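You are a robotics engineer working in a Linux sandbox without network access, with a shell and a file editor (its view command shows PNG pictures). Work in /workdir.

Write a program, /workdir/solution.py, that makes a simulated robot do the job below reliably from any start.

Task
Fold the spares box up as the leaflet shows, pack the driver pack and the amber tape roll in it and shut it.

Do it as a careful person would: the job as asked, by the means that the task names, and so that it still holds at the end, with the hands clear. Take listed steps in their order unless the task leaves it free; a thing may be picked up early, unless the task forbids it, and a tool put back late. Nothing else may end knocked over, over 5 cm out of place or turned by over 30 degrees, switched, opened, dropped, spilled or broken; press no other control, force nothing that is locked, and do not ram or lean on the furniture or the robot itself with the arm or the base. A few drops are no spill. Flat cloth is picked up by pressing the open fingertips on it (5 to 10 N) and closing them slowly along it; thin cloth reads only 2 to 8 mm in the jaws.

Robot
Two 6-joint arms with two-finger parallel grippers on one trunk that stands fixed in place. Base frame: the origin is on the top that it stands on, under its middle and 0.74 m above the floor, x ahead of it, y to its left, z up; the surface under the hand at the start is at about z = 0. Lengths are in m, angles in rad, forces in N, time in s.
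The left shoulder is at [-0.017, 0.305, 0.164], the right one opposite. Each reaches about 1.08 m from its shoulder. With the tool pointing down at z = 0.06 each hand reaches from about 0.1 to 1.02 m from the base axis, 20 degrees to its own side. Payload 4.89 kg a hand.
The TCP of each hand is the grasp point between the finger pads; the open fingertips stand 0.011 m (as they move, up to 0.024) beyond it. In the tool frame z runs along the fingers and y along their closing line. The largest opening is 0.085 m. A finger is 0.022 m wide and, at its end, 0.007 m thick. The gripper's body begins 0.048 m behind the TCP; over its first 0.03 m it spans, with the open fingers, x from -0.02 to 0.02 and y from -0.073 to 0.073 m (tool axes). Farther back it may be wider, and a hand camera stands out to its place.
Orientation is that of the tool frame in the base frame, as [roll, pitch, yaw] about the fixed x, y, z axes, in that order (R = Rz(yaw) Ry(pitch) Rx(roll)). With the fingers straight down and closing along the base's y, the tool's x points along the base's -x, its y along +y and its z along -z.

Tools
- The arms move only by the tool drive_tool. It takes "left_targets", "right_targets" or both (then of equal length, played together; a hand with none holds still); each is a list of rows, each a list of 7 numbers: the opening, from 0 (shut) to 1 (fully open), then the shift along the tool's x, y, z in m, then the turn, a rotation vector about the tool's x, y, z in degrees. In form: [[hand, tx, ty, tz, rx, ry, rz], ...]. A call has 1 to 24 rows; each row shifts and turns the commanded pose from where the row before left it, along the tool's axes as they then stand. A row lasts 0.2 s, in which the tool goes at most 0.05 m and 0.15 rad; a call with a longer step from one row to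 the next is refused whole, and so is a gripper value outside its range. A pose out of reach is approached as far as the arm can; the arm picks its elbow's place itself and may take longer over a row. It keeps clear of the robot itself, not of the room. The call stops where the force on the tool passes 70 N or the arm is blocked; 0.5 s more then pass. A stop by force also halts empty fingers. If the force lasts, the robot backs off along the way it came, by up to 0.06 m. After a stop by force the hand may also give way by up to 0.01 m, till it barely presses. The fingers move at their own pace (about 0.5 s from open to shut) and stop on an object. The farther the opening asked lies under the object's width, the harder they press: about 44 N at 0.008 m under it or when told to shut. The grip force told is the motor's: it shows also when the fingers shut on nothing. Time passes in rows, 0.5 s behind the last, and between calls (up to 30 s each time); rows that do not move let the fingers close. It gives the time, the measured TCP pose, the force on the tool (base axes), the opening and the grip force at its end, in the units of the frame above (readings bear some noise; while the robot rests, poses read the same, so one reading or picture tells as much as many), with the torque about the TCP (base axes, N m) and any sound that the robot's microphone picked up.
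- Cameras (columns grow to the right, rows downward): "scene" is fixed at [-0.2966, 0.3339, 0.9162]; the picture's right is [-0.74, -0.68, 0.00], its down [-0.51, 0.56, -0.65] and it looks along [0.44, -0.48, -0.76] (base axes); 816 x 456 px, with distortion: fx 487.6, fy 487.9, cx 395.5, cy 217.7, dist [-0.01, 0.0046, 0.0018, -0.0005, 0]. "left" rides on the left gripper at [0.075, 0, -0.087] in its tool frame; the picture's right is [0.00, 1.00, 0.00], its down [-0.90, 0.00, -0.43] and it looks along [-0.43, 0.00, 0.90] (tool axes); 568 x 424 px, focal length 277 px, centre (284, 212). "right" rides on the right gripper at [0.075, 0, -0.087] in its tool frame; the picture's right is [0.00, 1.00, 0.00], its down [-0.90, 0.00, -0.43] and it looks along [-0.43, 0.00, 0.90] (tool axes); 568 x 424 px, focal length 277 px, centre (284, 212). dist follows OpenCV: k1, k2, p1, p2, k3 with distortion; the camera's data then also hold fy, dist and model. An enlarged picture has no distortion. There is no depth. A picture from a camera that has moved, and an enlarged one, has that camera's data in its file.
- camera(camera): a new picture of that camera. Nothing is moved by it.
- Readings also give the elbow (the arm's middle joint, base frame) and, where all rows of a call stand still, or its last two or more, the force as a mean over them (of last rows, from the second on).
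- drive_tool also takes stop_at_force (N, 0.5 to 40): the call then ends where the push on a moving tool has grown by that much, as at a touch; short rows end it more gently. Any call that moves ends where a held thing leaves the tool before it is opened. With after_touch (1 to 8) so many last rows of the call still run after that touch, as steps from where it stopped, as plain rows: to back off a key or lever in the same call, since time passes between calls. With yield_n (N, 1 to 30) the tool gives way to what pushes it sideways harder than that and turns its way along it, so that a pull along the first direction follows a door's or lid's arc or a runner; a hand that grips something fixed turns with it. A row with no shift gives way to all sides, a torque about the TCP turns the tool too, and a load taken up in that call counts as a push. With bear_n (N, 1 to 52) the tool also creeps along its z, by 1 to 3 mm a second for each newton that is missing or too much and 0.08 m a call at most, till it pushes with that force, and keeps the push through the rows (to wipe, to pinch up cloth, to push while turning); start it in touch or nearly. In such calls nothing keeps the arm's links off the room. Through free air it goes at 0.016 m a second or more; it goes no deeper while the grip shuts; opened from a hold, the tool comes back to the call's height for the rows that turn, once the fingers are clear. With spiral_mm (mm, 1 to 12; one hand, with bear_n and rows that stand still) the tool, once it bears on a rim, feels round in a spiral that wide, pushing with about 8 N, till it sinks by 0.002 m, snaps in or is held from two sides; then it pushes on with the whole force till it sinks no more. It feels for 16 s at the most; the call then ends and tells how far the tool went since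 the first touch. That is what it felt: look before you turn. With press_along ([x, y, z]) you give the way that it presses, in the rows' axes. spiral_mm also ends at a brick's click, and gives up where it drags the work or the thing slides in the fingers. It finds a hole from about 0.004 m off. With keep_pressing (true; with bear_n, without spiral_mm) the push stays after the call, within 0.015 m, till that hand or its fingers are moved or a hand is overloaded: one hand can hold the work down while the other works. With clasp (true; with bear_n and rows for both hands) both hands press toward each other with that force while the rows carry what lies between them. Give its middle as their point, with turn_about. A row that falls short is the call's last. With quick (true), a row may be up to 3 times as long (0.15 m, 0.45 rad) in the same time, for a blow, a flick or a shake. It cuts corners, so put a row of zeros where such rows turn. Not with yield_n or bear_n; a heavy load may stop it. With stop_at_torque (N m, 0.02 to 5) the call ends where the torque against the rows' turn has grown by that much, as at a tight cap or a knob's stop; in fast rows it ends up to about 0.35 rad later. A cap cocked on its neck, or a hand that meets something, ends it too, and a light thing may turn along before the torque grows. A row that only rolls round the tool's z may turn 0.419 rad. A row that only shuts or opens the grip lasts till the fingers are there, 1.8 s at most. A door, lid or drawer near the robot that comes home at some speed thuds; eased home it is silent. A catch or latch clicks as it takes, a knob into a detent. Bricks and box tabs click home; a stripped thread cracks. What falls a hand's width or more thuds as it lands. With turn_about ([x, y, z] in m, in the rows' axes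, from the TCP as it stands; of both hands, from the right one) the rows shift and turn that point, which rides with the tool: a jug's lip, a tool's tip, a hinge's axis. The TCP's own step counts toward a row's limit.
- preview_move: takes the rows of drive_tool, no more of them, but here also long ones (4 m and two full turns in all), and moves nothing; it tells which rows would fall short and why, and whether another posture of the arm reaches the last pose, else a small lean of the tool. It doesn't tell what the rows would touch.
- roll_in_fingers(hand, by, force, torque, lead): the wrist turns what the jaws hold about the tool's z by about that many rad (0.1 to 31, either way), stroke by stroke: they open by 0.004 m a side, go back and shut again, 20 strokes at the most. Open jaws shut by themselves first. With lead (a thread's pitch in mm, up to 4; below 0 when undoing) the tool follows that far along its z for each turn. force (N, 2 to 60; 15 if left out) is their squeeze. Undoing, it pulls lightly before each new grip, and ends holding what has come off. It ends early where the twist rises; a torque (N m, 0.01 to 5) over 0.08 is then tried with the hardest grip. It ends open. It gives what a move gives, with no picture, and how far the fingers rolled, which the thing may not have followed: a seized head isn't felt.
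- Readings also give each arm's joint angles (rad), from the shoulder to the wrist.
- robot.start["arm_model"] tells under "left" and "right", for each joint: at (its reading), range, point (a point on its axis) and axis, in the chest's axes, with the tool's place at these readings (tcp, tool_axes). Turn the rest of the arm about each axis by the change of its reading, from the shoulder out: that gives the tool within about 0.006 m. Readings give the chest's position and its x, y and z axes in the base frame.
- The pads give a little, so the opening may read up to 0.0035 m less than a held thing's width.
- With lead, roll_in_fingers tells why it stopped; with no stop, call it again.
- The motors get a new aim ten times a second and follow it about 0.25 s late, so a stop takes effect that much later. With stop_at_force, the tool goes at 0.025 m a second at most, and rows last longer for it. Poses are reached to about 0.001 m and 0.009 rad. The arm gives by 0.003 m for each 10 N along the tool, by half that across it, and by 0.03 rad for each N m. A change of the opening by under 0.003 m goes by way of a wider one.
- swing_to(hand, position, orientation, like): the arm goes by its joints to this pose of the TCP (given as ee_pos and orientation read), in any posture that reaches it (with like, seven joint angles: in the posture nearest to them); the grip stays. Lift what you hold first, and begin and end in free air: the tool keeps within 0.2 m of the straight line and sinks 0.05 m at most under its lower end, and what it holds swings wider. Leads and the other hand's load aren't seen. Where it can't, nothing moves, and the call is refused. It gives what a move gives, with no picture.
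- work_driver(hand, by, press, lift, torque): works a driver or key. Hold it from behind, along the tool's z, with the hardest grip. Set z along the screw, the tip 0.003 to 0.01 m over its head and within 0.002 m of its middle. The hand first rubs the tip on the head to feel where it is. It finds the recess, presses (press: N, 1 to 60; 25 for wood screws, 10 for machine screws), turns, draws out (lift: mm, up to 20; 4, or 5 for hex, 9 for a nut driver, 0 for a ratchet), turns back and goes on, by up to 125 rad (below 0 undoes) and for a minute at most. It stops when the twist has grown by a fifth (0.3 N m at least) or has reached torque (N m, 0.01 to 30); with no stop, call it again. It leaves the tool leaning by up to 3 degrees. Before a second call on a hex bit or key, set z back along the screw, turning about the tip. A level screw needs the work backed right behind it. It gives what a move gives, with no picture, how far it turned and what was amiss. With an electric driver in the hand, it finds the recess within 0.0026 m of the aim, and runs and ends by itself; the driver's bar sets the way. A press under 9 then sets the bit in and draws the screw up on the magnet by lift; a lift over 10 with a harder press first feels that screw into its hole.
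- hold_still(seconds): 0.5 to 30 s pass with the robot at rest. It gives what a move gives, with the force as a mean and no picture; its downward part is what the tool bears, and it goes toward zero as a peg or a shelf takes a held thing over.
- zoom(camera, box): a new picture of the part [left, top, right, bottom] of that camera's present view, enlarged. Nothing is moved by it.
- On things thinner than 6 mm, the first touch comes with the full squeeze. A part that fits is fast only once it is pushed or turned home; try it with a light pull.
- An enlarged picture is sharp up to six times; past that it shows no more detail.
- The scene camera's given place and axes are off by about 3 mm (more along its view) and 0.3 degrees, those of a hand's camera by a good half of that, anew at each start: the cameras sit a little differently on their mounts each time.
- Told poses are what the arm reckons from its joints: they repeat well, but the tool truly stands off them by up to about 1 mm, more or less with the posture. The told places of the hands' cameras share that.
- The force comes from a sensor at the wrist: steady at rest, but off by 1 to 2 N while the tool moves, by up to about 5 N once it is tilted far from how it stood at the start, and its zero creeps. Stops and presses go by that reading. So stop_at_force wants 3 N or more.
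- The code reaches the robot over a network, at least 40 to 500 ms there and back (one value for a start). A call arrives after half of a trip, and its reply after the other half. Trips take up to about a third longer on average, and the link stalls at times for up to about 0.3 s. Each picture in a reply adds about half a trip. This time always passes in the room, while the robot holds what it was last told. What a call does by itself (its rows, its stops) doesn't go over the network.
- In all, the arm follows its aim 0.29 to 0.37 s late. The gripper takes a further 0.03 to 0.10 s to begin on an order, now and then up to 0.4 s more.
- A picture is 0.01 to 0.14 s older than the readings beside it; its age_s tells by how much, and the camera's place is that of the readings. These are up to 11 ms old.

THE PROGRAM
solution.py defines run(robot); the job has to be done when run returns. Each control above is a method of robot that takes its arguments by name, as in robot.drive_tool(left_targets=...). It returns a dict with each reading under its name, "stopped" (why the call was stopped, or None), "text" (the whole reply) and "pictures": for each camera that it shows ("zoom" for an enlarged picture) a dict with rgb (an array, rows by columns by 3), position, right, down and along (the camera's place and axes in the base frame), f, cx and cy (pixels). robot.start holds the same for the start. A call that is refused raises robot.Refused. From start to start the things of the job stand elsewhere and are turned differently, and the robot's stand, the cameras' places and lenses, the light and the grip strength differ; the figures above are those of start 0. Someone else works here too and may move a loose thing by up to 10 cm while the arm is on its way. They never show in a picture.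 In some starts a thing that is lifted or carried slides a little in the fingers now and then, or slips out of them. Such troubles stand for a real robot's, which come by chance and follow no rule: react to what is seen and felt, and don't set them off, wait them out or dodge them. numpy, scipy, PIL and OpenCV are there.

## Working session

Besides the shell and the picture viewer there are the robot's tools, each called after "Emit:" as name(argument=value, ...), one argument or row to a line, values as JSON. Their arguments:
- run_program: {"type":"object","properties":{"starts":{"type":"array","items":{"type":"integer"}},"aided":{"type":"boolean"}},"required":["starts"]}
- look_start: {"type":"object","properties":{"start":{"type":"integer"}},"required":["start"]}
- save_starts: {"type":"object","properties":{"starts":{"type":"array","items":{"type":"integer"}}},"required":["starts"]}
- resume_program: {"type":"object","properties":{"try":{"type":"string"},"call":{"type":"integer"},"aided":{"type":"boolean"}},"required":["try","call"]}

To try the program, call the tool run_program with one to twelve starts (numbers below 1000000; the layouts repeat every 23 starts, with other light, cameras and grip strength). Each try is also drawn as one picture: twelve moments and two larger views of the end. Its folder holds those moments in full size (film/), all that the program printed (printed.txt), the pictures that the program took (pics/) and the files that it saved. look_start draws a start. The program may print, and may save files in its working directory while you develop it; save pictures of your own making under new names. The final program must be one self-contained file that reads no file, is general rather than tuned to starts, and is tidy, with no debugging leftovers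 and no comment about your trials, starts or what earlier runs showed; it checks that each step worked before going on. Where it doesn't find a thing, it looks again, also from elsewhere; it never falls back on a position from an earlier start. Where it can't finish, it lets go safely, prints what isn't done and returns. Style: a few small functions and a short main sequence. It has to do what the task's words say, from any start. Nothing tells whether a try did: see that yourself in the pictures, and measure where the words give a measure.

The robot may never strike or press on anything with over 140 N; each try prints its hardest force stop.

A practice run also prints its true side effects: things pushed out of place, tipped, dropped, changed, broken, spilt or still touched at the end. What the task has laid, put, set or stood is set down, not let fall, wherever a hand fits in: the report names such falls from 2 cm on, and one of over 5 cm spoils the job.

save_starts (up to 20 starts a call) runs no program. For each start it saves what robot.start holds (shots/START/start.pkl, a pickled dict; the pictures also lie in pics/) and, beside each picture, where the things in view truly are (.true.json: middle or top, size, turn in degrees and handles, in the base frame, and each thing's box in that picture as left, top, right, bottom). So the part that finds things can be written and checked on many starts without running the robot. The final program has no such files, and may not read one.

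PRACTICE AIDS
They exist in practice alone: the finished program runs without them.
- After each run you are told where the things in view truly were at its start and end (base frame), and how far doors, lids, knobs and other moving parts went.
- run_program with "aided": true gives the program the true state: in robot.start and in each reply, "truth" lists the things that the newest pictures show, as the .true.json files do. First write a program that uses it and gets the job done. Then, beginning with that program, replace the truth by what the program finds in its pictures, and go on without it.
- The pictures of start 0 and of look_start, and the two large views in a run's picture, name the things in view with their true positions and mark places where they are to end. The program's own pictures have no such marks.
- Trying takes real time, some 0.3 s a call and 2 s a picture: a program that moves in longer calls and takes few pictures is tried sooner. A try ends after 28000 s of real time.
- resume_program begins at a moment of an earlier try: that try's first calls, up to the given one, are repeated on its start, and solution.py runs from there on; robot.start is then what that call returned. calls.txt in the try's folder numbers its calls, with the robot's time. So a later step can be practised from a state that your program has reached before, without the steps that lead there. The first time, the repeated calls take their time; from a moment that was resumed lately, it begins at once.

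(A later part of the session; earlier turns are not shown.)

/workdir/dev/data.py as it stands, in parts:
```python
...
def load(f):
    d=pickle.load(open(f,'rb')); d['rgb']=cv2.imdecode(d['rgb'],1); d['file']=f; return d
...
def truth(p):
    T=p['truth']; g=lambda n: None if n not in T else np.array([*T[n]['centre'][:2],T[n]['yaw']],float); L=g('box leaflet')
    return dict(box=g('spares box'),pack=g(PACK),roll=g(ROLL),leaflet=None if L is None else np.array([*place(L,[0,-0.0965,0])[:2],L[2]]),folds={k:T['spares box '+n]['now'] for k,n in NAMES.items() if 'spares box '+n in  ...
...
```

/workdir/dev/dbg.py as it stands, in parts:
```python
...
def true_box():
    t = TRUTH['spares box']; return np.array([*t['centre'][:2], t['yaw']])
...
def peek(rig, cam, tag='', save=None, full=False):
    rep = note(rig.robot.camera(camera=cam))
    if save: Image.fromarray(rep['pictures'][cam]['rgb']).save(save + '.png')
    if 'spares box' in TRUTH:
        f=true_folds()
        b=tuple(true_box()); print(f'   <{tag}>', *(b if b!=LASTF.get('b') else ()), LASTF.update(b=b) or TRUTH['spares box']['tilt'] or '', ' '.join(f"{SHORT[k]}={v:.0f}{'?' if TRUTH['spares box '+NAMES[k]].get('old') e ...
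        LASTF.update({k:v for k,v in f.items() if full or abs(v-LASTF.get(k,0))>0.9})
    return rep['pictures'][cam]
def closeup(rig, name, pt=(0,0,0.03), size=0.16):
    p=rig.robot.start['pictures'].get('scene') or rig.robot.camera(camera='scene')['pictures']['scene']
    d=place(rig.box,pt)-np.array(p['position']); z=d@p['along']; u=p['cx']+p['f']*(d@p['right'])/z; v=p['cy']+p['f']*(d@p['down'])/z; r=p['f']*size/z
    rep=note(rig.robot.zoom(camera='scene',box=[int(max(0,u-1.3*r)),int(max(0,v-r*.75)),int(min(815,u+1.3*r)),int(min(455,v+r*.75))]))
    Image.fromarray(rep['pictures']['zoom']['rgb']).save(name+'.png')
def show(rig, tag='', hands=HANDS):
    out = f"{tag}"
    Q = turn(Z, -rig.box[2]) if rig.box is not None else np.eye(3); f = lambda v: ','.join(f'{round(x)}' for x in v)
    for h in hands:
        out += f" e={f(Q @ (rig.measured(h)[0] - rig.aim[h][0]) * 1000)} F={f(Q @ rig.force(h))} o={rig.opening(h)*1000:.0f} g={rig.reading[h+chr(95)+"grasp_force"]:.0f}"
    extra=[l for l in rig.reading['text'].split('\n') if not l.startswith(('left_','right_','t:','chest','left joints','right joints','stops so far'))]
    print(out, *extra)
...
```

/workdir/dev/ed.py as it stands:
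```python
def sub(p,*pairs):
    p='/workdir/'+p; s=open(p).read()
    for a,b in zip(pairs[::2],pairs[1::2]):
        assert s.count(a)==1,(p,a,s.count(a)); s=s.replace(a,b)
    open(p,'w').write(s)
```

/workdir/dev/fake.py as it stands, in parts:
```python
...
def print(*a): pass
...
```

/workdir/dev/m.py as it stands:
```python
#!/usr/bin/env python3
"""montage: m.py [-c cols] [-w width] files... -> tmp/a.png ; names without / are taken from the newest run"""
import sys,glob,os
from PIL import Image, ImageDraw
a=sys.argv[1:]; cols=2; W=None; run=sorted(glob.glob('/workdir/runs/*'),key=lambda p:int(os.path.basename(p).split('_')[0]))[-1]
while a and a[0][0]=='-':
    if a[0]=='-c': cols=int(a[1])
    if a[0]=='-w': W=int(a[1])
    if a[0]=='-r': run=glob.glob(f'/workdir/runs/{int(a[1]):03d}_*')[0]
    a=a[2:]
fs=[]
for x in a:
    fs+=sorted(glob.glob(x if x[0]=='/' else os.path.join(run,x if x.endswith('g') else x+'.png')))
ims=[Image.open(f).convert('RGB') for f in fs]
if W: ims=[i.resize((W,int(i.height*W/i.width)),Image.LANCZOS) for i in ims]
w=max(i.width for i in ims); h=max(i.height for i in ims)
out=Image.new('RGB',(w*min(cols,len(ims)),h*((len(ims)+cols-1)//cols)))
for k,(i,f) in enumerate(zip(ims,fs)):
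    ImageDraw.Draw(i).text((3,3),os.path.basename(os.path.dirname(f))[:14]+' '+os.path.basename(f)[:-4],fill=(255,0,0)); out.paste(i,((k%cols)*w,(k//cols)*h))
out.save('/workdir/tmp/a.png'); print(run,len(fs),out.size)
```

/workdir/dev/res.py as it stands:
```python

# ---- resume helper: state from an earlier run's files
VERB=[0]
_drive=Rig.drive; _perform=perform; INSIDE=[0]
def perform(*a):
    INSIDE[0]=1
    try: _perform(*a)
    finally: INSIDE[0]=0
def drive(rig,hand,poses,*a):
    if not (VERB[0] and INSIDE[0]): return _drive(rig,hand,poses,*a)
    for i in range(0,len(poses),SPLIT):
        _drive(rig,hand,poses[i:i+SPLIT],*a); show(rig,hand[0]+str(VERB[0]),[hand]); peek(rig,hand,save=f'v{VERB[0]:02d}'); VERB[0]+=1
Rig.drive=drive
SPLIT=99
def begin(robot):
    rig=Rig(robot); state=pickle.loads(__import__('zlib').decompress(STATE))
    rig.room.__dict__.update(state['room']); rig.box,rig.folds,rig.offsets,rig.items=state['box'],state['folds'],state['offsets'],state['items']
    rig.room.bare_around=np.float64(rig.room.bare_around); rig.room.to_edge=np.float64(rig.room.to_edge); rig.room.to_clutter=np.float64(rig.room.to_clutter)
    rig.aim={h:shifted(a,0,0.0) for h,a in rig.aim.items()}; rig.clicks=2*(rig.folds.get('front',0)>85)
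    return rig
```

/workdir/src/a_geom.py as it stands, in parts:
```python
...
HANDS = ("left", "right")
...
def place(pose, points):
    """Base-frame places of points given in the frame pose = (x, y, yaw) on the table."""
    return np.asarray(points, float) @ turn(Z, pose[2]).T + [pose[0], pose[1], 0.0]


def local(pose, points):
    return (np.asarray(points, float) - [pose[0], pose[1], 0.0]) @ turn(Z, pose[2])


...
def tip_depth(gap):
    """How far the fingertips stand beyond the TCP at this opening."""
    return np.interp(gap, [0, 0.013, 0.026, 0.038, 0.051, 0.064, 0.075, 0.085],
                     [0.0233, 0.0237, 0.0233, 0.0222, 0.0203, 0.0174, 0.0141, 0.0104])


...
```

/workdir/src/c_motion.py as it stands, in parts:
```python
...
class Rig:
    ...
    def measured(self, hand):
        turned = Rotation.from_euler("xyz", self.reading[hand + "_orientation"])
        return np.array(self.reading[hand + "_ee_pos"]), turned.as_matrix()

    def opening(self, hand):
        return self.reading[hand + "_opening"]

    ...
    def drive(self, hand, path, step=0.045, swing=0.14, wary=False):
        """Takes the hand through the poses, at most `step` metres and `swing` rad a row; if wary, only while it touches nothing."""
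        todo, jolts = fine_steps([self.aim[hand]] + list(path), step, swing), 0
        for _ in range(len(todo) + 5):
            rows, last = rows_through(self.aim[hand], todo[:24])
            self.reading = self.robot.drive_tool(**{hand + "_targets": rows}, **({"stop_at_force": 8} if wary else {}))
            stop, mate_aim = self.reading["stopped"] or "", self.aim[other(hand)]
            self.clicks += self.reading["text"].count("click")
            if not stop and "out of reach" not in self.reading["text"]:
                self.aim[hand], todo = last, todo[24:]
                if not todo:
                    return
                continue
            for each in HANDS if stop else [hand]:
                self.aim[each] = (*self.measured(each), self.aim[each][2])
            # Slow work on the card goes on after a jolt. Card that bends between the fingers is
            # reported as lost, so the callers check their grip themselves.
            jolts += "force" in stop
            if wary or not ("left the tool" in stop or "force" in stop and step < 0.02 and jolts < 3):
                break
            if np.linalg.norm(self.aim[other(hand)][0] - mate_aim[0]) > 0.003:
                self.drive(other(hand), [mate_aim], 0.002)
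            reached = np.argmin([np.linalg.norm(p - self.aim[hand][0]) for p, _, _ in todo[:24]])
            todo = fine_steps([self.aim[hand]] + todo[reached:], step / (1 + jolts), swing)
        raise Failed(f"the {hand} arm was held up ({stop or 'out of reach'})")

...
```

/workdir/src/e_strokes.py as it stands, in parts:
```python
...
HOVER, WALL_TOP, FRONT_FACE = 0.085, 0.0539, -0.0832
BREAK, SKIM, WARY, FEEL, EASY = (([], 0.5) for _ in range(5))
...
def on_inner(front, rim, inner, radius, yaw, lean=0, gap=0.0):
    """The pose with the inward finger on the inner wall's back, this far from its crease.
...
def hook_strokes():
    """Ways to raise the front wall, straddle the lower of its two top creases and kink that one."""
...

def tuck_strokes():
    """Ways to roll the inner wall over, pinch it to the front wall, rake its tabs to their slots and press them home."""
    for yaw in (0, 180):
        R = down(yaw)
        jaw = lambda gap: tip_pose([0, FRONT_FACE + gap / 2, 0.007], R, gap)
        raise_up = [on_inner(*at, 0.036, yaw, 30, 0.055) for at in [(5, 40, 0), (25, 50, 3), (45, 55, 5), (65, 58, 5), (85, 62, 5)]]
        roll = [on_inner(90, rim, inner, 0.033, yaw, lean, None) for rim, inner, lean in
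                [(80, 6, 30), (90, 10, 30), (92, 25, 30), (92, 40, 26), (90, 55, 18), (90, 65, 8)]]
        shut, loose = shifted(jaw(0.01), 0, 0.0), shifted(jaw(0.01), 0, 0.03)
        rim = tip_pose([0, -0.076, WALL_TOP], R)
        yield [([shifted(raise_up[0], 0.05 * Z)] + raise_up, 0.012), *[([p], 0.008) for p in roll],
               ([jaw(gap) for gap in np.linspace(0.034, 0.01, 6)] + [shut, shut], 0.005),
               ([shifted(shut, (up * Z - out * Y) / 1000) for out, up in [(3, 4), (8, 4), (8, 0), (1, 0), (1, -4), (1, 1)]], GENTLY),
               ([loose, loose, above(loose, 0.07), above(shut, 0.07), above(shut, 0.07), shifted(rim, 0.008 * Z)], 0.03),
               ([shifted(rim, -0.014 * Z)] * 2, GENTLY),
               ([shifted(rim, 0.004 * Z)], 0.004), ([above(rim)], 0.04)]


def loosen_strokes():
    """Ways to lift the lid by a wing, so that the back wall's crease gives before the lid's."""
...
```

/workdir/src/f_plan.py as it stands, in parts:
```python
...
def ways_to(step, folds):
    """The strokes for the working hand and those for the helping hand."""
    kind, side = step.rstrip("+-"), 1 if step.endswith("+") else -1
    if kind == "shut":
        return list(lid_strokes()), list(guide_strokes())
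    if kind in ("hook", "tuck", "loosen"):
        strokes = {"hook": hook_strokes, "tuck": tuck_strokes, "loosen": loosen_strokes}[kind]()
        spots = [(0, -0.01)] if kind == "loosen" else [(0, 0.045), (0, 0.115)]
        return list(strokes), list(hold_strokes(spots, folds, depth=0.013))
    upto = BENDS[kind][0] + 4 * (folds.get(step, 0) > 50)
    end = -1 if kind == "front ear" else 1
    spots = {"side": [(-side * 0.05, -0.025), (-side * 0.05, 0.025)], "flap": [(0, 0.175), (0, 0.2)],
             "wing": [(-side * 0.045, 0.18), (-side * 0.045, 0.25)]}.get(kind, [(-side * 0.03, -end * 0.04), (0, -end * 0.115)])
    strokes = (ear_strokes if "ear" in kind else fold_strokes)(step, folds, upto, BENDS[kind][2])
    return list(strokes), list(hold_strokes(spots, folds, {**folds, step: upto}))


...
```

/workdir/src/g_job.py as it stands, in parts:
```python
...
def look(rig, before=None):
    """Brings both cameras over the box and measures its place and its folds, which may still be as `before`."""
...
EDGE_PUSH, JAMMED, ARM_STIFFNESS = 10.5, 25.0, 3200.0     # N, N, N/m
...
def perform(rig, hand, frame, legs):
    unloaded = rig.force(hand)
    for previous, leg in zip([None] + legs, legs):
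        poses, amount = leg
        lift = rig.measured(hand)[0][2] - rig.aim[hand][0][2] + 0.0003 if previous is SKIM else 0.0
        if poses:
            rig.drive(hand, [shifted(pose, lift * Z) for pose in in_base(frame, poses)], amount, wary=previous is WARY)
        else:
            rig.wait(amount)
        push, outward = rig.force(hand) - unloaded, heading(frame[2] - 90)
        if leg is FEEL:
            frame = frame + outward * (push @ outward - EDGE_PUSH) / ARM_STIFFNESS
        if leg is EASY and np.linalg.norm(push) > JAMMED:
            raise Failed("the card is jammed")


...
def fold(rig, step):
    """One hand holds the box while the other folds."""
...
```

View /workdir/tmp/a.png

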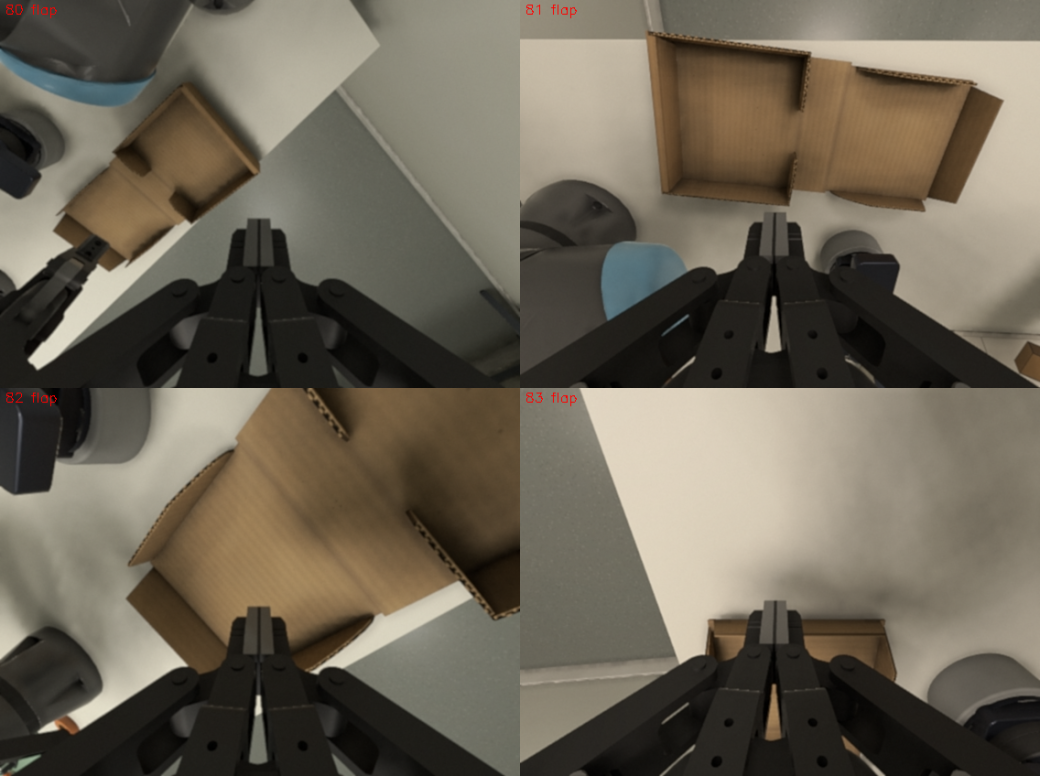

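```bash
cd /workdir && python3 dev/data.py 98 28 54 55 56 57 58 59 60 61 62; grep -n "" runs/098_start28/calls.txt | sed -n 245,300p | tr '\n' ';' | sed 's/drive_tool/d/g'
```

```text
245:245 589.1 s camera;246:246 589.3 s camera;247:247 590.8 s d;248:248 592.3 s d;249:249 593.6 s d;250:250 595.3 s d;251:251 598.5 s d;252:252 603.1 s d;253:253 604.1 s hold_still;254:254 604.2 s camera;255:255 604.3 s camera;256:256 609.4 s d;257:257 613.3 s d;258:258 614.3 s hold_still;259:259 614.4 s camera;260:260 614.5 s camera;261:261 616.1 s d;262:262 619.8 s d;263:263 624.5 s d;264:264 625.8 s d;265:265 626.9 s d;266:266 628.1 s d;267:267 630.2 s d;268:268 631.3 s d;269:269 632.8 s d;270:270 633.7 s d;271:271 634.8 s d;272:272 637.9 s d;273:273 643.2 s d;274:274 646.1 s d;275:275 649.8 s d;276:276 651.5 s d;277:277 652.4 s d;278:278 654.3 s d;279:279 655.4 s d;280:280 661.1 s d;281:281 663.0 s d;282:282 664.1 s hold_still;283:283 664.2 s camera;284:284 664.3 s camera;285:285 670.4 s d;286:286 674.1 s d;287:287 675.2 s hold_still;288:288 675.2 s camera;289:289 675.6 s camera;290:290 677.2 s d;291:291 680.9 s d;292:292 685.6 s d;293:293 686.9 s d;294:294 688.0 s d;295:295 689.7 s d;296:296 691.3 s d;297:297 692.8 s d;298:298 694.6 s d;299:299 698.1 s d;300:300 703.4 s d;
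```

View /workdir/tmp/a.png

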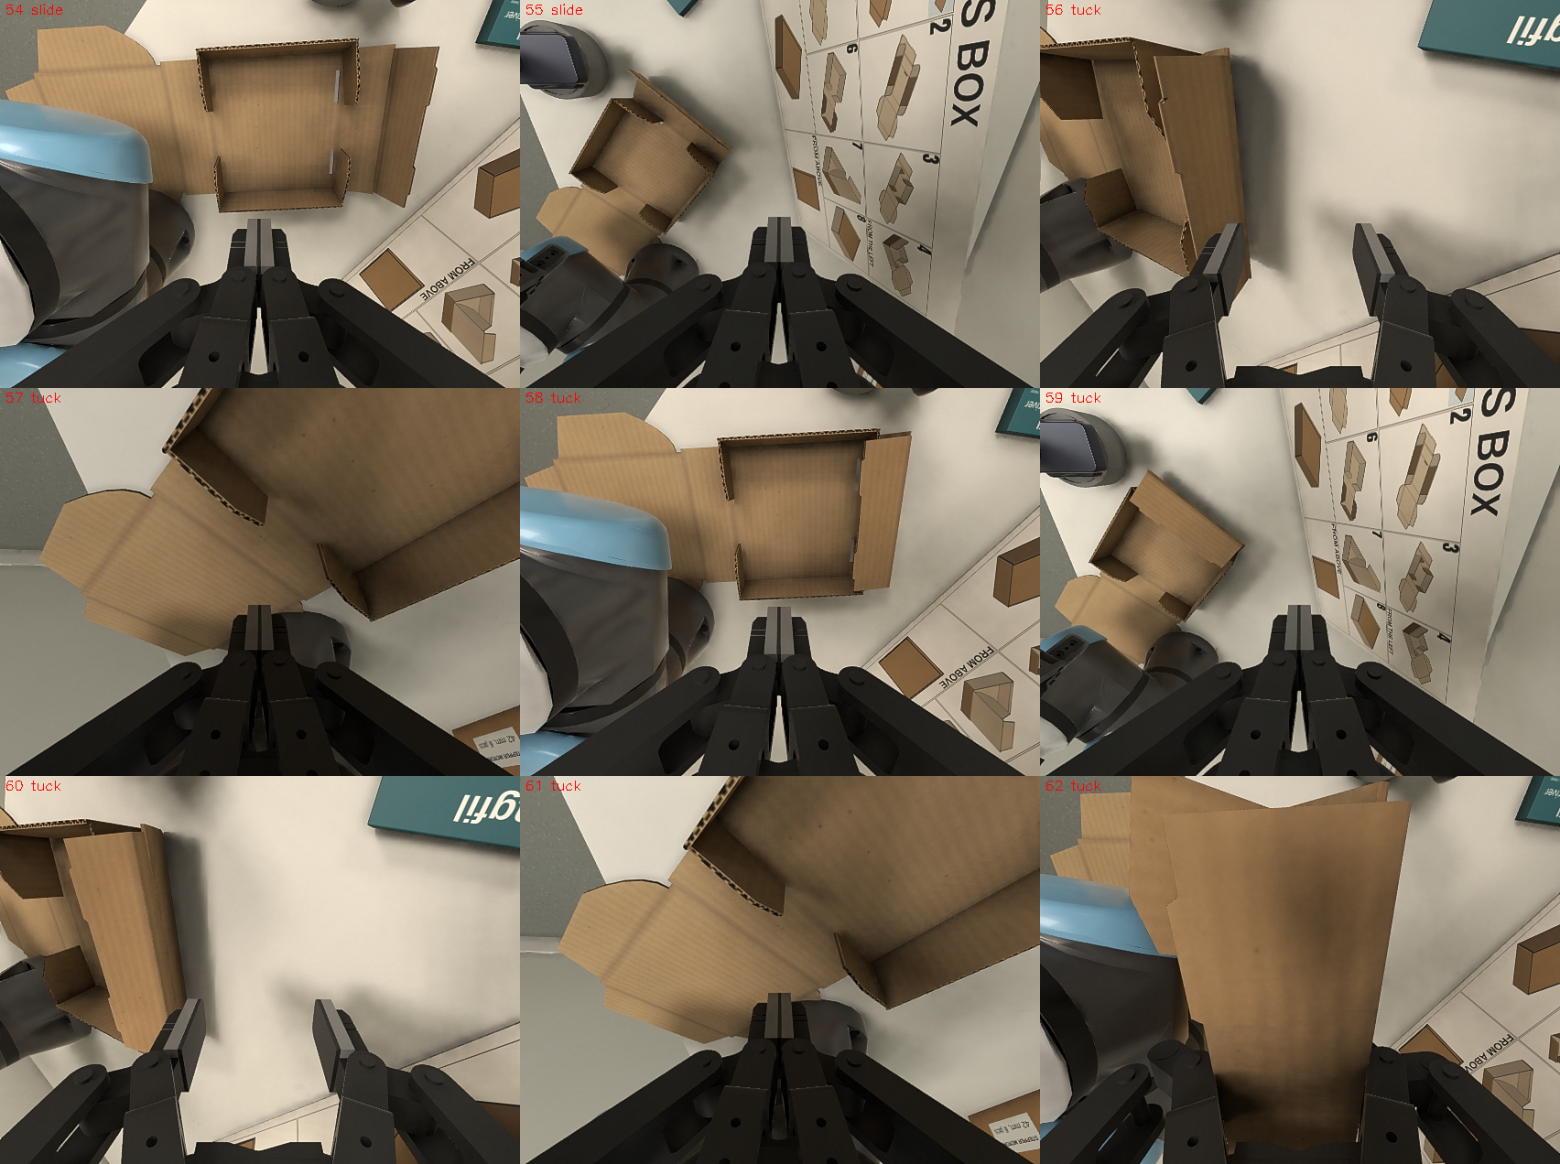

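```bash
cd /workdir && sed -i 's/def drive(rig,hand,poses,\*a):/def drive(rig,hand,poses,*a,**k):/; s/return _drive(rig,hand,poses,\*a)/return _drive(rig,hand,poses,*a,**k)/; s/_drive(rig,hand,poses\[i:i+SPLIT\],\*a);/_drive(rig,hand,poses[i:i+SPLIT],*a,**k);/' dev/res.py && dev/at 98 28 tuck && cat dev/t2.py && cat > dev/t2.py <<'E'

def _run(robot):
    global SPLIT
    rig=begin(robot); VERB[0]=1; SPLIT=2
    fold(rig,'tuck'); VERB[0]=0
    look(rig)
E
dev/b spy state res t2
```

```text
255 604.3 s camera tuck [  0.09   -0.168 138.25 ] {'side-': 86, 'side+': 84, 'front ear-': 82, 'front ear+': 82, 'back ear-': 80, 'back ear+': 90, 'front': 26, 'rim': 54, 'inner': -4}
SPLIT=3
def _run(robot):
    rig=begin(robot); VERB[0]=1; fold(rig,'tuck')
```

Emit:
resume_program(
  try="098_start28",
  call=255,
  aided=true,
)

```text
start 28: the program ran to its end; ended at 674 s after 62 calls; force stops 0; side effects: none; picture: runs/099_start28/film.png
truly, at the start (base frame, m): spares box middle [0.085, -0.178, 0.002], turned -158.0 degrees; driver pack middle [0.192, 0.1, 0.009], turned -141.0 degrees; spares box inside top [0.086, -0.18, 0.003], turned -158.0 degrees; box leaflet middle [0.42, -0.084, 0.133], turned -80.0 degrees; spares box left lid wing middle [0.26, -0.337, 0.002], turned to 0.0 degrees (shut 90.0, open 0.0); spares box left back ear middle [0.229, -0.235, 0.002], turned to 0.0 degrees (shut 90.0, open 0.0); spares box lid middle [0.164, -0.372, 0.002], turned to 0.0 degrees (shut 90.0, open 0.0)
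truly, at the end (base frame, m): spares box middle [0.091, -0.167, 0.002], turned 138.0 degrees; driver pack middle [0.192, 0.1, 0.009], turned -141.0 degrees; spares box inside top [0.089, -0.168, 0.003], turned 138.0 degrees; amber tape roll middle [0.067, 0.233, 0.008], turned 121.0 degrees; spares box wall top middle [0.143, -0.108, 0.052], turned to 93.2 degrees (shut 90.0, open 0.0); spares box left back ear middle [0.082, -0.263, 0.027], turned to 90.7 degrees (shut 90.0, open 0.0); spares box left side middle [0.155, -0.224, 0.027], turned to 89.6 degrees (shut 90.0, open 0.0); spares box right back ear middle [-0.005, -0.186, 0.027], turned to 90.0 degrees (shut 90.0, open 0.0); spares box right side middle [0.026, -0.109, 0.027], turned to 89.6 degrees (shut 90.0, open 0.0); spares box inner wall middle [0.14, -0.111, 0.027], turned to 86.0 degrees (shut 90.0, open 0.0); spares box front wall middle [0.145, -0.106, 0.027], turned to 89.5 degrees (shut 90.0, open 0.0); spares box right front ear middle [0.1, -0.07, 0.027], turned to 89.6 degrees (shut 90.0, open 0.0); spares box back wall middle [0.019, -0.247, 0.002], turned to -0.0 degrees (shut 90.0, open 0.0); box leaflet middle [0.42, -0.084, 0.133], turned -80.0 degrees; spares box lid middle [-0.049, -0.323, 0.002], turned to 0.0 degrees (shut 90.0, open 0.0); spares box left lid wing middle [0.025, -0.393, 0.002], turned to 0.1 degrees (shut 90.0, open 0.0)
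truly, parts that move: spares box left lid wing turns from 90 (shut) to 0 (open) degrees: 0 at the start, 0 to 0.1 on the way, 0.1 at the end; spares box left back ear turns from 90 (shut) to 0 (open) degrees: 0 at the start, -20.1 to 152.3 on the way, 90.7 at the end; spares box lid turns from 90 (shut) to 0 (open) degrees: 0 at the start, -0.2 to 1 on the way, 0 at the end; spares box left side turns from 90 (shut) to 0 (open) degrees: 0 at the start, 0 to 143.3 on the way, 89.6 at the end; spares box back wall turns from 90 (shut) to 0 (open) degrees: -0 at the start, -0.1 to 2.6 on the way, -0 at the end; spares box right back ear turns from 90 (shut) to 0 (open) degrees: 0 at the start, -17.9 to 151.2 on the way, 90 at the end; spares box left front ear turns from 90 (shut) to 0 (open) degrees: -0 at the start, -20.1 to 141.9 on the way, 89.6 at the end; spares box front wall turns from 90 (shut) to 0 (open) degrees: -0 at the start, -0 to 90.5 on the way, 89.5 at the end
```

```bash
cd /workdir && dev/l
```

```text
#### /workdir/runs/099_start28
# tuck
r1 e=1,-1,-1 F=-1,0,1 o=0 g=35 <> 0.089 -0.169 138.0  S-=86 S+=84 FE-=84 FE+=84 BE-=91 BE+=90 FR=28 RIM=47 IN=1
r2 e=1,-2,13 F=-5,10,50 o=0 g=34 <> 0.089 -0.168 138.0  
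l3 e=-1,0,2 F=2,-2,7 o=56 g=1 <>  
l4 e=1,0,0 F=2,0,2 o=56 g=0 <> 3 FR=46 RIM=53 BK=3
l5 e=0,0,0 F=2,-1,2 o=56 g=0 <>  S-=85 S+=83 FE-=88 FE+=88 FR=79 RIM=70 IN=5 BK=-0
l6 e=0,0,2 F=1,0,7 o=50 g=2 <>  S-=86 S+=86 FE-=94 FE+=96 FR=84 RIM=79 IN=10
l7 e=0,0,1 F=2,1,6 o=50 g=2 <>  S-=90 S+=90 FE-=93 FE+=94 RIM=90
l8 e=0,1,2 F=4,1,8 o=48 g=2 <>  S-=90 S+=91 FE-=91 FE+=92 FR=86 IN=24
l9 e=0,1,1 F=2,2,6 o=41 g=2 <>  FE-=90 FE+=90 FR=87 IN=38
l10 e=0,1,1 F=2,4,3 o=32 g=2 <>  FR=88 RIM=97 IN=44
l11 e=0,1,1 F=-1,5,2 o=27 g=2 <> 0.09 -0.168 138.0  IN=53 LID=1
l12 e=0,0,1 F=0,0,4 o=30 g=1 <>  S+=90 IN=58
l13 e=0,2,1 F=0,4,2 o=23 g=16 <>  S-=89 RIM=87 IN=76
l14 e=0,0,1 F=1,0,6 o=10 g=10 <>  S-=88 S+=88 FR=90 RIM=70 IN=109
l15 e=0,0,1 F=1,-1,3 o=9 g=36 <>  RIM=71
l16 e=1,5,-1 F=0,17,-4 o=9 g=36 <> 0.091 -0.165 138.0  
l17 e=1,-2,1 F=1,-6,7 o=9 g=36 <>  
l18 e=1,-2,0 F=4,-7,3 o=9 g=36 <>  RIM=72
l19 e=0,0,0 F=0,0,1 o=30 g=0 <>  RIM=74 IN=104
l20 e=0,0,0 F=0,0,0 o=0 g=34 <>  RIM=76 IN=103
l21 e=0,0,0 F=1,1,0 o=0 g=34 <>  
    ! t=658 left  heard: click, click 
l22 e=0,2,12 F=6,0,29 o=0 g=34 heard: click, click <>  S-=90 S+=90 FE-=90 FE+=90 RIM=92 IN=87
l23 e=0,1,0 F=1,0,0 o=0 g=34 <>  RIM=93 IN=86
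l24 e=0,1,1 F=0,1,0 o=0 g=34 <>  
r25 e=1,-1,-1 F=-2,0,1 o=0 g=36 <> 0.091 -0.167 138.0  LID=0
r26 e=1,-1,-1 F=-1,1,1 o=0 g=35 <>   <t=674 p29 0.091,-0.167,138 n=2 a=0.99> e=0.1,-0.0,-0.2 
end t 673.7 cpu 7
```

```bash
cd /workdir && cat > dev/t2.py <<'E'

def _run(robot):
    rig=begin(robot); print(robot.start['text'][:300].replace('\n',' | ')); show(rig); peek(rig,'left',save='v1',full=True); peek(rig,'right',save='v2'); closeup(rig,'v3',(0,-0.05,0.03),0.12)
    for h in HANDS: print(h, 1000*local(true_box(), rig.measured(h)[0]+tip_depth(rig.opening(h))*rig.measured(h)[1][:,2]))
E
dev/b spy state res t2
```

```text
(no output)
```

Emit:
resume_program(
  try="098_start28",
  call=273,
  aided=true,
)

```text
start 28: the program ran to its end; ended at 644 s after 4 calls; force stops 0; side effects: spares box front is still touched; spares box inner is still touched; spares box back is still touched; picture: runs/100_start28/film.png
truly, at the start (base frame, m): spares box middle [0.085, -0.178, 0.002], turned -158.0 degrees; driver pack middle [0.192, 0.1, 0.009], turned -141.0 degrees; spares box inside top [0.086, -0.18, 0.003], turned -158.0 degrees; box leaflet middle [0.42, -0.084, 0.133], turned -80.0 degrees; spares box left lid wing middle [0.26, -0.337, 0.002], turned to 0.0 degrees (shut 90.0, open 0.0); spares box left back ear middle [0.229, -0.235, 0.002], turned to 0.0 degrees (shut 90.0, open 0.0); spares box lid middle [0.164, -0.372, 0.002], turned to 0.0 degrees (shut 90.0, open 0.0)
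truly, at the end (base frame, m): spares box middle [0.091, -0.165, 0.001], turned 138.0 degrees; spares box inside top [0.09, -0.167, 0.003], turned 138.0 degrees; spares box inner wall middle [0.141, -0.109, 0.03], turned to 109.2 degrees (shut 90.0, open 0.0); spares box front wall middle [0.145, -0.104, 0.027], turned to 90.3 degrees (shut 90.0, open 0.0); spares box wall top middle [0.143, -0.107, 0.054], turned to 70.9 degrees (shut 90.0, open 0.0); spares box back wall middle [0.02, -0.245, 0.001], turned to -0.0 degrees (shut 90.0, open 0.0); spares box right front ear middle [0.1, -0.068, 0.028], turned to 89.8 degrees (shut 90.0, open 0.0); spares box left back ear middle [0.083, -0.262, 0.028], turned to 90.7 degrees (shut 90.0, open 0.0); spares box right back ear middle [-0.005, -0.185, 0.028], turned to 90.0 degrees (shut 90.0, open 0.0); spares box lid middle [-0.048, -0.321, 0.003], turned to 0.9 degrees (shut 90.0, open 0.0); spares box left side middle [0.156, -0.223, 0.027], turned to 88.4 degrees (shut 90.0, open 0.0); spares box right side middle [0.026, -0.107, 0.027], turned to 88.4 degrees (shut 90.0, open 0.0); spares box left lid wing middle [0.026, -0.392, 0.003], turned to 0.1 degrees (shut 90.0, open 0.0); spares box right lid wing middle [-0.126, -0.256, 0.003], turned to 0.1 degrees (shut 90.0, open 0.0); spares box lid flap middle [-0.113, -0.394, 0.004], turned to -0.0 degrees (shut 90.0, open 0.0); box leaflet middle [0.42, -0.084, 0.133], turned -80.0 degrees
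truly, parts that move: spares box left lid wing turns from 90 (shut) to 0 (open) degrees: 0 at the start, 0 to 0.1 on the way, 0.1 at the end; spares box left back ear turns from 90 (shut) to 0 (open) degrees: 0 at the start, 0 to 90.7 on the way, 90.7 at the end; spares box lid turns from 90 (shut) to 0 (open) degrees: 0 at the start, 0 to 1.1 on the way, 0.9 at the end; spares box right back ear turns from 90 (shut) to 0 (open) degrees: 90 at the start, 90 to 90 on the way, 90 at the end; spares box left side turns from 90 (shut) to 0 (open) degrees: 86.1 at the start, 84.7 to 90.3 on the way, 88.4 at the end; spares box right side turns from 90 (shut) to 0 (open) degrees: 83.8 at the start, 82.8 to 90.5 on the way, 88.4 at the end; spares box left front ear turns from 90 (shut) to 0 (open) degrees: 84.2 at the start, 84.2 to 93.4 on the way, 89.8 at the end; spares box inner wall turns from 90 (shut) to 0 (open) degrees: 1.4 at the start, 1.4 to 109.6 on the way, 109.2 at the end
```

Emit:
resume_program(
  try="098_start28",
  call=275,
  aided=true,
)

```text
start 28: the program ran to its end; ended at 650 s after 4 calls; force stops 0; side effects: spares box inner is still touched; spares box back is still touched; spares box roll is still touched; picture: runs/101_start28/film.png
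truly, at the start (base frame, m): spares box middle [0.085, -0.178, 0.002], turned -158.0 degrees; driver pack middle [0.192, 0.1, 0.009], turned -141.0 degrees; spares box inside top [0.086, -0.18, 0.003], turned -158.0 degrees; box leaflet middle [0.42, -0.084, 0.133], turned -80.0 degrees; spares box left lid wing middle [0.26, -0.337, 0.002], turned to 0.0 degrees (shut 90.0, open 0.0); spares box left back ear middle [0.229, -0.235, 0.002], turned to 0.0 degrees (shut 90.0, open 0.0); spares box lid middle [0.164, -0.372, 0.002], turned to 0.0 degrees (shut 90.0, open 0.0)
truly, at the end (base frame, m): spares box middle [0.091, -0.165, 0.001], turned 138.0 degrees; driver pack middle [0.192, 0.1, 0.009], turned -141.0 degrees; spares box inside top [0.09, -0.167, 0.003], turned 138.0 degrees; spares box wall top middle [0.143, -0.107, 0.054], turned to 69.8 degrees (shut 90.0, open 0.0); spares box back wall middle [0.02, -0.245, 0.001], turned to -0.1 degrees (shut 90.0, open 0.0); spares box inner wall middle [0.141, -0.11, 0.03], turned to 108.4 degrees (shut 90.0, open 0.0); spares box front wall middle [0.146, -0.104, 0.027], turned to 89.8 degrees (shut 90.0, open 0.0); spares box left back ear middle [0.083, -0.262, 0.028], turned to 90.7 degrees (shut 90.0, open 0.0); spares box right back ear middle [-0.005, -0.185, 0.028], turned to 90.0 degrees (shut 90.0, open 0.0); spares box right front ear middle [0.1, -0.068, 0.028], turned to 89.6 degrees (shut 90.0, open 0.0); spares box lid middle [-0.048, -0.321, 0.003], turned to 0.9 degrees (shut 90.0, open 0.0); spares box left side middle [0.156, -0.223, 0.027], turned to 88.3 degrees (shut 90.0, open 0.0); spares box right side middle [0.026, -0.107, 0.027], turned to 88.3 degrees (shut 90.0, open 0.0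); spares box left lid wing middle [0.026, -0.392, 0.003], turned to 0.1 degrees (shut 90.0, open 0.0); spares box right lid wing middle [-0.126, -0.256, 0.003], turned to 0.1 degrees (shut 90.0, open 0.0); spares box lid flap middle [-0.113, -0.394, 0.004], turned to -0.0 degrees (shut 90.0, open 0.0)
truly, parts that move: spares box left lid wing turns from 90 (shut) to 0 (open) degrees: 0 at the start, 0 to 0.1 on the way, 0.1 at the end; spares box left back ear turns from 90 (shut) to 0 (open) degrees: 0 at the start, 0 to 90.7 on the way, 90.7 at the end; spares box lid turns from 90 (shut) to 0 (open) degrees: 0 at the start, 0 to 0.9 on the way, 0.9 at the end; spares box inner wall turns from 90 (shut) to 0 (open) degrees: 109.3 at the start, 108.4 to 109.3 on the way, 108.4 at the end; spares box front wall turns from 90 (shut) to 0 (open) degrees: 90.3 at the start, 89.8 to 90.3 on the way, 89.8 at the end; spares box wall top turns from 90 (shut) to 0 (open) degrees: 70.9 at the start, 69.7 to 70.9 on the way, 69.8 at the end; spares box back wall turns from 90 (shut) to 0 (open) degrees: -0 at the start, -0.1 to -0 on the way, -0.1 at the end; spares box right front ear turns from 90 (shut) to 0 (open) degrees: 89.8 at the start, 89.6 to 89.8 on the way, 89.6 at the end
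```

```bash
cd /workdir && dev/l 2
```

```text
#### /workdir/runs/100_start28
t: 643.2 | left_ee_pos: [0.1434, -0.1073, 0.0327] | left_orientation: [3.131, 0.001, 2.413] | left_contact_force: [1.9, 6.3, 6.4] | left_ft_torque: [0.03, -0.25, -0.02] | left_opening: 0.0092 | left_grasp_force: 30.6 | l
 e=0,0,0 F=3,-6,6 o=9 g=31 e=0,0,0 F=-4,-2,46 o=0 g=33 <> 0.091 -0.165 138.0  S-=88 S+=88 FE-=90 FE+=90 BE-=91 BE+=90 FR=90 RIM=71 IN=109 BK=-0 LID=1 W-=0 <>  
left [ -0.3544 -78.1918   9.1183]
right [ -7.6393 121.0273   6.7375]
end t 643.2 cpu 2
#### /workdir/runs/101_start28
t: 649.8 | left_ee_pos: [0.1384, -0.1154, 0.0742] | left_orientation: [-3.133, 0.005, 2.412] | left_contact_force: [-10.2, -6.3, 26.7] | left_ft_torque: [0.07, -0.05, 0.01] | left_opening: 0.0 | left_grasp_force: 33.5 | 
 e=0,0,0 F=3,11,27 o=0 g=34 e=0,0,0 F=-4,-2,46 o=0 g=33 <> 0.091 -0.165 138.0  S-=88 S+=88 FE+=90 BE-=91 BE+=90 FR=90 RIM=70 IN=108 BK=-0 LID=1 W-=0 W+=0 FL=-0 <>  
left [ -2.1534 -68.377   50.9012]
right [ -7.6393 121.0273   6.7375]
end t 649.8 cpu 2
```

```bash
cd /workdir/dev && cat > tk.py <<'E'
from data import *
out=[]
for d in sorted(glob.glob('/workdir/runs/09[78]_*')):
    P=[pickle.load(open(f,'rb')) for f in sorted(glob.glob(d+'/p*.pkl'))]
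    T=[p for p in P if p['tag']=='tuck'][:4]
    if len(T)<4: continue
    est=T[0]['box']; a=truth(T[1])['box']; b=truth(T[3])['box']
    f=lambda t: round(1000*(local(est,place(t,[0,-0.078,0]))[1]+0.078),1)
    out.append((d[-11:],f(a),f(b)))
print(*out,sep='\n')
E
python3 tk.py | sed 's/np.float64//g' | tr '\n' ' '; cd ..; dev/at 98 28 tuck 2; cat > dev/t2.py <<'E'

def _run(robot):
    global SPLIT
    rig=begin(robot); VERB[0]=1; SPLIT=99
    fold(rig,'tuck'); VERB[0]=0
E
dev/b spy state res t2
```

```text
('097_start11', (0.9), (-0.4)) ('097_start12', (-1.2), (-1.8)) ('097_start17', (-1.6), (-2.1)) ('097_start24', (-0.6), (-1.6)) ('/097_start3', (-1.3), (-2.7)) ('/097_start6', (-1.7), (-1.5)) ('/097_start8', (0.1), (-0.4)) ('/098_start1', (1.0), (-0.0)) ('098_start23', (0.2), (-0.5)) ('098_start28', (1.3), (-0.1)) ('098_start32', (0.2), (0.2)) ('098_start36', (1.7), (0.7)) ('098_start39', (-1.8), (-2.7)) ('098_start44', (-0.3), (-1.6)) 284 664.3 s camera tuck [  0.092  -0.165 138.25 ] {'front': 57, 'rim': 72, 'inner': 42, 'back': 0, 'lid': 0, 'flap': 0, 'wing-': 0, 'side-': 86, 'front ear-': 86, 'back ear-': 80, 'wing+': 0, 'side+': 87, 'front ear+': 86, 'back ear+': 90}
```

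Emit:
resume_program(
  try="098_start28",
  call=284,
  aided=true,
)

```text
start 28: the program ran to its end; ended at 720 s after 39 calls; force stops 0; side effects: spares box front is still touched; spares box roll is still touched; spares box inner is still touched; picture: runs/102_start28/film.png
truly, at the start (base frame, m): spares box middle [0.085, -0.178, 0.002], turned -158.0 degrees; driver pack middle [0.192, 0.1, 0.009], turned -141.0 degrees; spares box inside top [0.086, -0.18, 0.003], turned -158.0 degrees; box leaflet middle [0.42, -0.084, 0.133], turned -80.0 degrees; spares box left lid wing middle [0.26, -0.337, 0.002], turned to 0.0 degrees (shut 90.0, open 0.0); spares box left back ear middle [0.229, -0.235, 0.002], turned to 0.0 degrees (shut 90.0, open 0.0); spares box lid middle [0.164, -0.372, 0.002], turned to 0.0 degrees (shut 90.0, open 0.0)
truly, at the end (base frame, m): spares box middle [0.084, -0.171, 0.054], turned 138.0 degrees; driver pack middle [0.192, 0.1, 0.009], turned -141.0 degrees; spares box inside top [0.083, -0.173, 0.054], turned 138.0 degrees; amber tape roll middle [0.067, 0.233, 0.008], turned 121.0 degrees; spares box front wall middle [0.144, -0.104, 0.106], turned to 32.7 degrees (shut 90.0, open 0.0); spares box inner wall middle [0.14, -0.11, 0.134], turned to 120.0 degrees (shut 90.0, open 0.0); spares box wall top middle [0.155, -0.092, 0.13], turned to 1.7 degrees (shut 90.0, open 0.0); spares box right front ear middle [0.078, -0.083, 0.113], turned to 87.1 degrees (shut 90.0, open 0.0); spares box right back ear middle [-0.02, -0.191, 0.053], turned to 89.7 degrees (shut 90.0, open 0.0); spares box back wall middle [0.017, -0.247, 0.019], turned to 15.0 degrees (shut 90.0, open 0.0); spares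 box left back ear middle [0.074, -0.273, 0.049], turned to 90.3 degrees (shut 90.0, open 0.0); spares box right side middle [0.009, -0.117, 0.077], turned to 76.7 degrees (shut 90.0, open 0.0); spares box left side middle [0.144, -0.238, 0.077], turned to 85.5 degrees (shut 90.0, open 0.0); spares box lid middle [-0.051, -0.322, 0.01], turned to 3.4 degrees (shut 90.0, open 0.0); spares box right lid wing middle [-0.129, -0.257, 0.01], turned to 0.1 degrees (shut 90.0, open 0.0); spares box left lid wing middle [0.023, -0.392, 0.01], turned to 0.1 degrees (shut 90.0, open 0.0)
truly, parts that move: spares box left lid wing turns from 90 (shut) to 0 (open) degrees: 0 at the start, 0 to 0.1 on the way, 0.1 at the end; spares box left back ear turns from 90 (shut) to 0 (open) degrees: 0 at the start, 0 to 90.7 on the way, 90.3 at the end; spares box lid turns from 90 (shut) to 0 (open) degrees: 0 at the start, 0 to 5 on the way, 3.4 at the end; spares box inner wall turns from 90 (shut) to 0 (open) degrees: 109.3 at the start, 58.8 to 124.6 on the way, 120 at the end; spares box front wall turns from 90 (shut) to 0 (open) degrees: 90.3 at the start, 22.5 to 90.3 on the way, 32.7 at the end; spares box wall top turns from 90 (shut) to 0 (open) degrees: 70.9 at the start, -6 to 70.9 on the way, 1.7 at the end; spares box back wall turns from 90 (shut) to 0 (open) degrees: -0 at the start, -0.1 to 30 on the way, 15 at the end; spares box right front ear turns from 90 (shut) to 0 (open) degrees: 89.8 at the start, 83.8 to 92.7 on the way, 87.1 at the end
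```

```bash
cd /workdir && dev/l 1; python3 dev/m.py -c 4 -w 400 runs/102_start28/v0[3-9].png runs/102_start28/v1[0-4].png
```

```text
#### /workdir/runs/102_start28
# tuck
r1 e=1,1,1 F=-1,0,1 o=0 g=35 <> 0.09 -0.168 138.0  S-=86 S+=86 FE-=84? FE+=84 BE-=91 BE+=90 FR=52 RIM=52 IN=64
r2 e=1,0,13 F=-7,10,44 o=0 g=34 <>  
l3 e=0,0,0 F=1,0,2 o=56 g=1 <>  FE+=87 FR=68 IN=59
l4 e=-1,-1,1 F=0,-2,3 o=50 g=1 <>  FE+=88 FR=78
l5 e=0,0,0 F=2,2,4 o=50 g=1 <>  FR=76 IN=63
l6 e=-1,-1,0 F=0,-2,2 o=50 g=12 <>  FE+=85 FR=59 RIM=38 IN=77
l7 e=-1,1,2 F=0,4,6 o=47 g=26 <> 0.09 -0.167 138.0  S-=87 S+=87 FE+=87 FR=62 RIM=11 IN=106
l8 e=-1,3,3 F=2,8,8 o=46 g=36 <> 1 S-=90 S+=90 FE+=89 FR=65 RIM=-1 IN=120 BK=1
l9 e=-1,3,3 F=2,9,4 o=49 g=41 <> 3 FE+=93 FR=66 BK=3
l10 e=-1,4,2 F=0,14,3 o=52 g=35 <> 0.091 -0.165 138.0  S-=92 S+=92 FE+=89 FR=72 RIM=-6 IN=125 BK=-0
l11 e=-1,-3,-1 F=3,-5,0 o=49 g=26 <> 0.092 -0.164 138.0  S-=86 S+=86 FE+=87 FR=69 RIM=-2 IN=111
l12 e=-1,-1,0 F=2,-4,2 o=49 g=23 <> 0.088 -0.168 138.0 21 FE+=84 FR=41 RIM=-5 IN=121 BK=21
l13 e=-1,-2,0 F=2,-6,2 o=49 g=26 <> 0.09 -0.165 138.0 11 FE+=85 FR=59 RIM=-3 IN=110 BK=11
l14 e=-1,0,0 F=0,-1,0 o=49 g=24 <> 0.089 -0.167 138.0 19 FR=46 IN=115 BK=19
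l15 e=0,3,-3 F=-2,13,-10 o=49 g=24 <> 0.084 -0.172 138.0 30 S+=77 FR=22 RIM=5 IN=119 BK=30
r16 e=1,0,1 F=-2,0,1 o=0 g=35 <> 0.085 -0.17 138.0 25 FR=31 RIM=2 BK=17 LID=5
r17 e=1,1,1 F=-1,0,0 o=0 g=36 <> 0.084 -0.171 138.0 23 FE+=87 FR=33 IN=120 BK=15 LID=3
end t 719.7 cpu 5Traceback (most recent call last):
  File "/workdir/dev/m.py", line 16, in <module>
    w=max(i.width for i in ims); h=max(i.height for i in ims)
ValueError: max() iterable argument is empty
```

View /workdir/tmp/a.png

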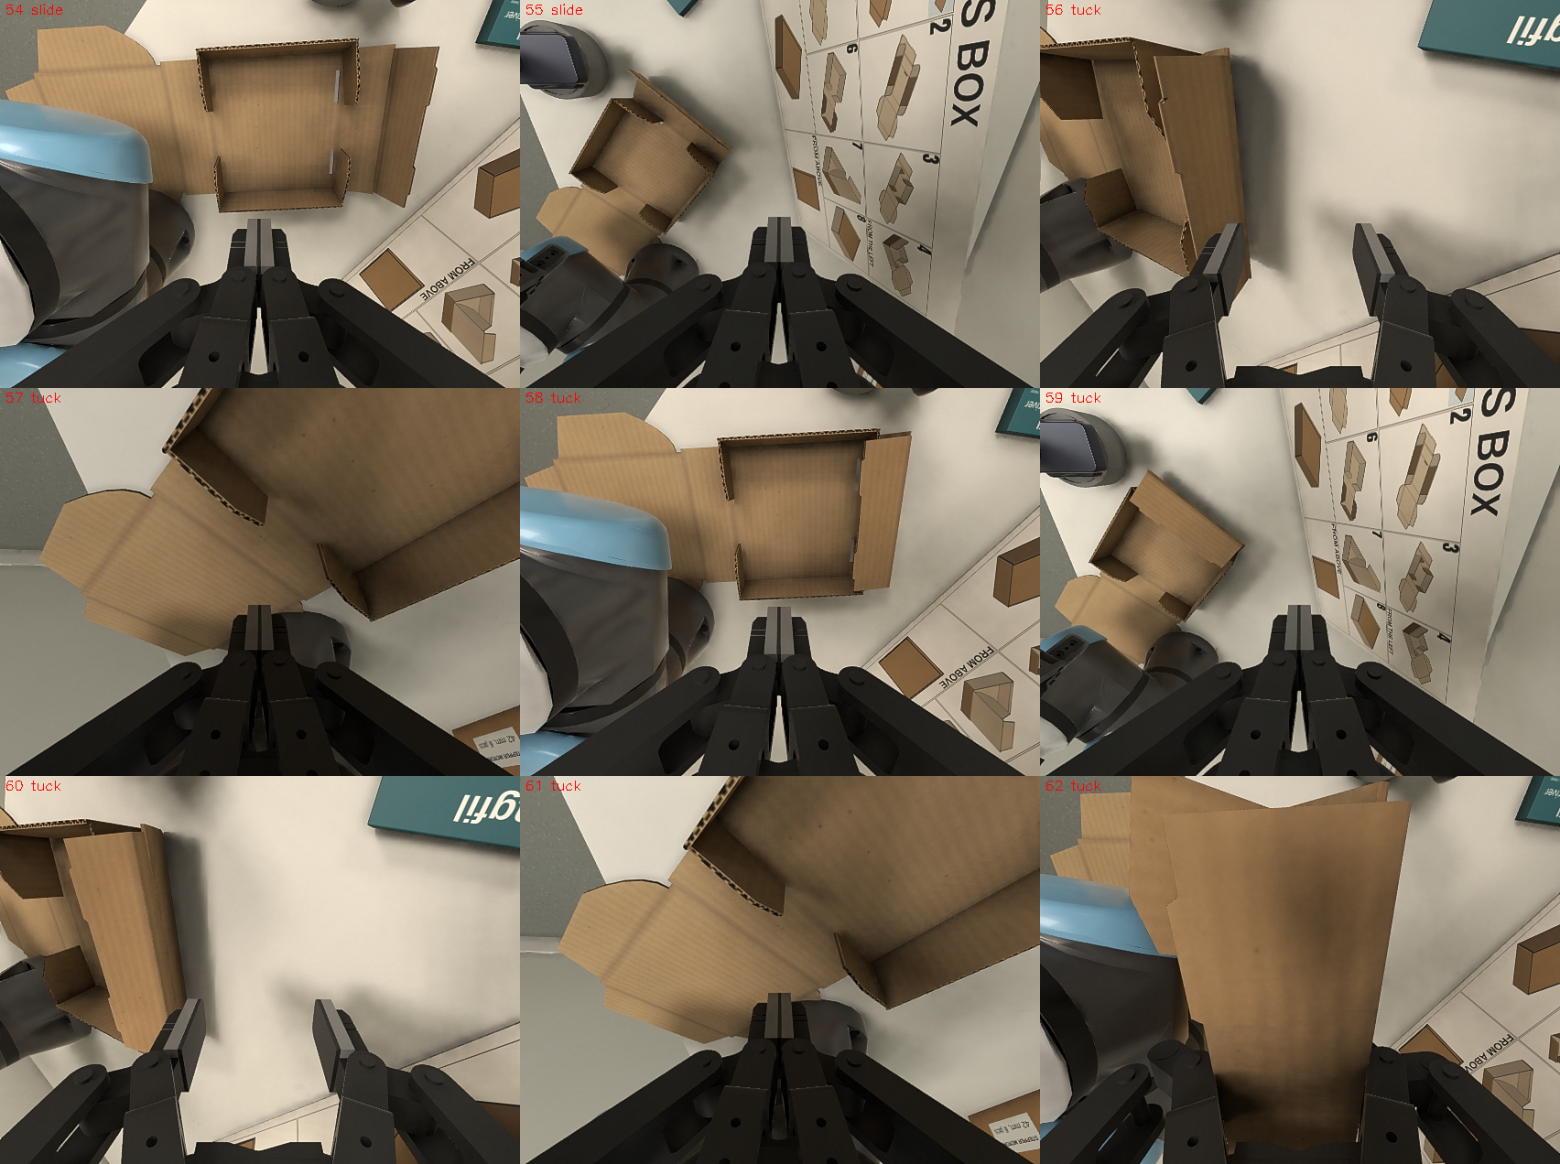

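```bash
cd /workdir/dev && python3 - <<'E'
from ed import sub
sub('src/e_strokes.py',
'''def tuck_strokes():
    """Ways to roll the inner wall over, pinch it to the front wall, rake its tabs to their slots and press them home."""
''','''def tuck_strokes(folds):
    """Ways to roll the inner wall over, pinch it to the front wall, rake its tabs to their slots and press them home."""
    lever = 0.022 if folds.get("rim", 0) + folds.get("inner", 0) > 85 else 0.033
''',
'on_inner(90, rim, inner, 0.033, yaw, lean, None)','on_inner(90, rim, inner, lever, yaw, lean, None)',
'[0, -0.076, WALL_TOP]','[0, -0.0795, WALL_TOP]',
'*[([p], 0.008) for p in roll],','*[([p], 0.008) for p in roll], EASY,')
sub('src/f_plan.py',
'''strokes = {"hook": hook_strokes, "tuck": tuck_strokes, "loosen": loosen_strokes}[kind]()''',
'''strokes = {"hook": hook_strokes(), "tuck": tuck_strokes(folds), "loosen": loosen_strokes()}[kind]''')
sub('src/g_job.py','if leg is EASY and np.linalg.norm(push) > JAMMED:','if leg is EASY and (np.linalg.norm(push) > JAMMED or rig.opening(hand) > rig.aim[hand][2] + 0.015):')
E
cd ..; dev/b spy state res t2
```

```text
(no output)
```

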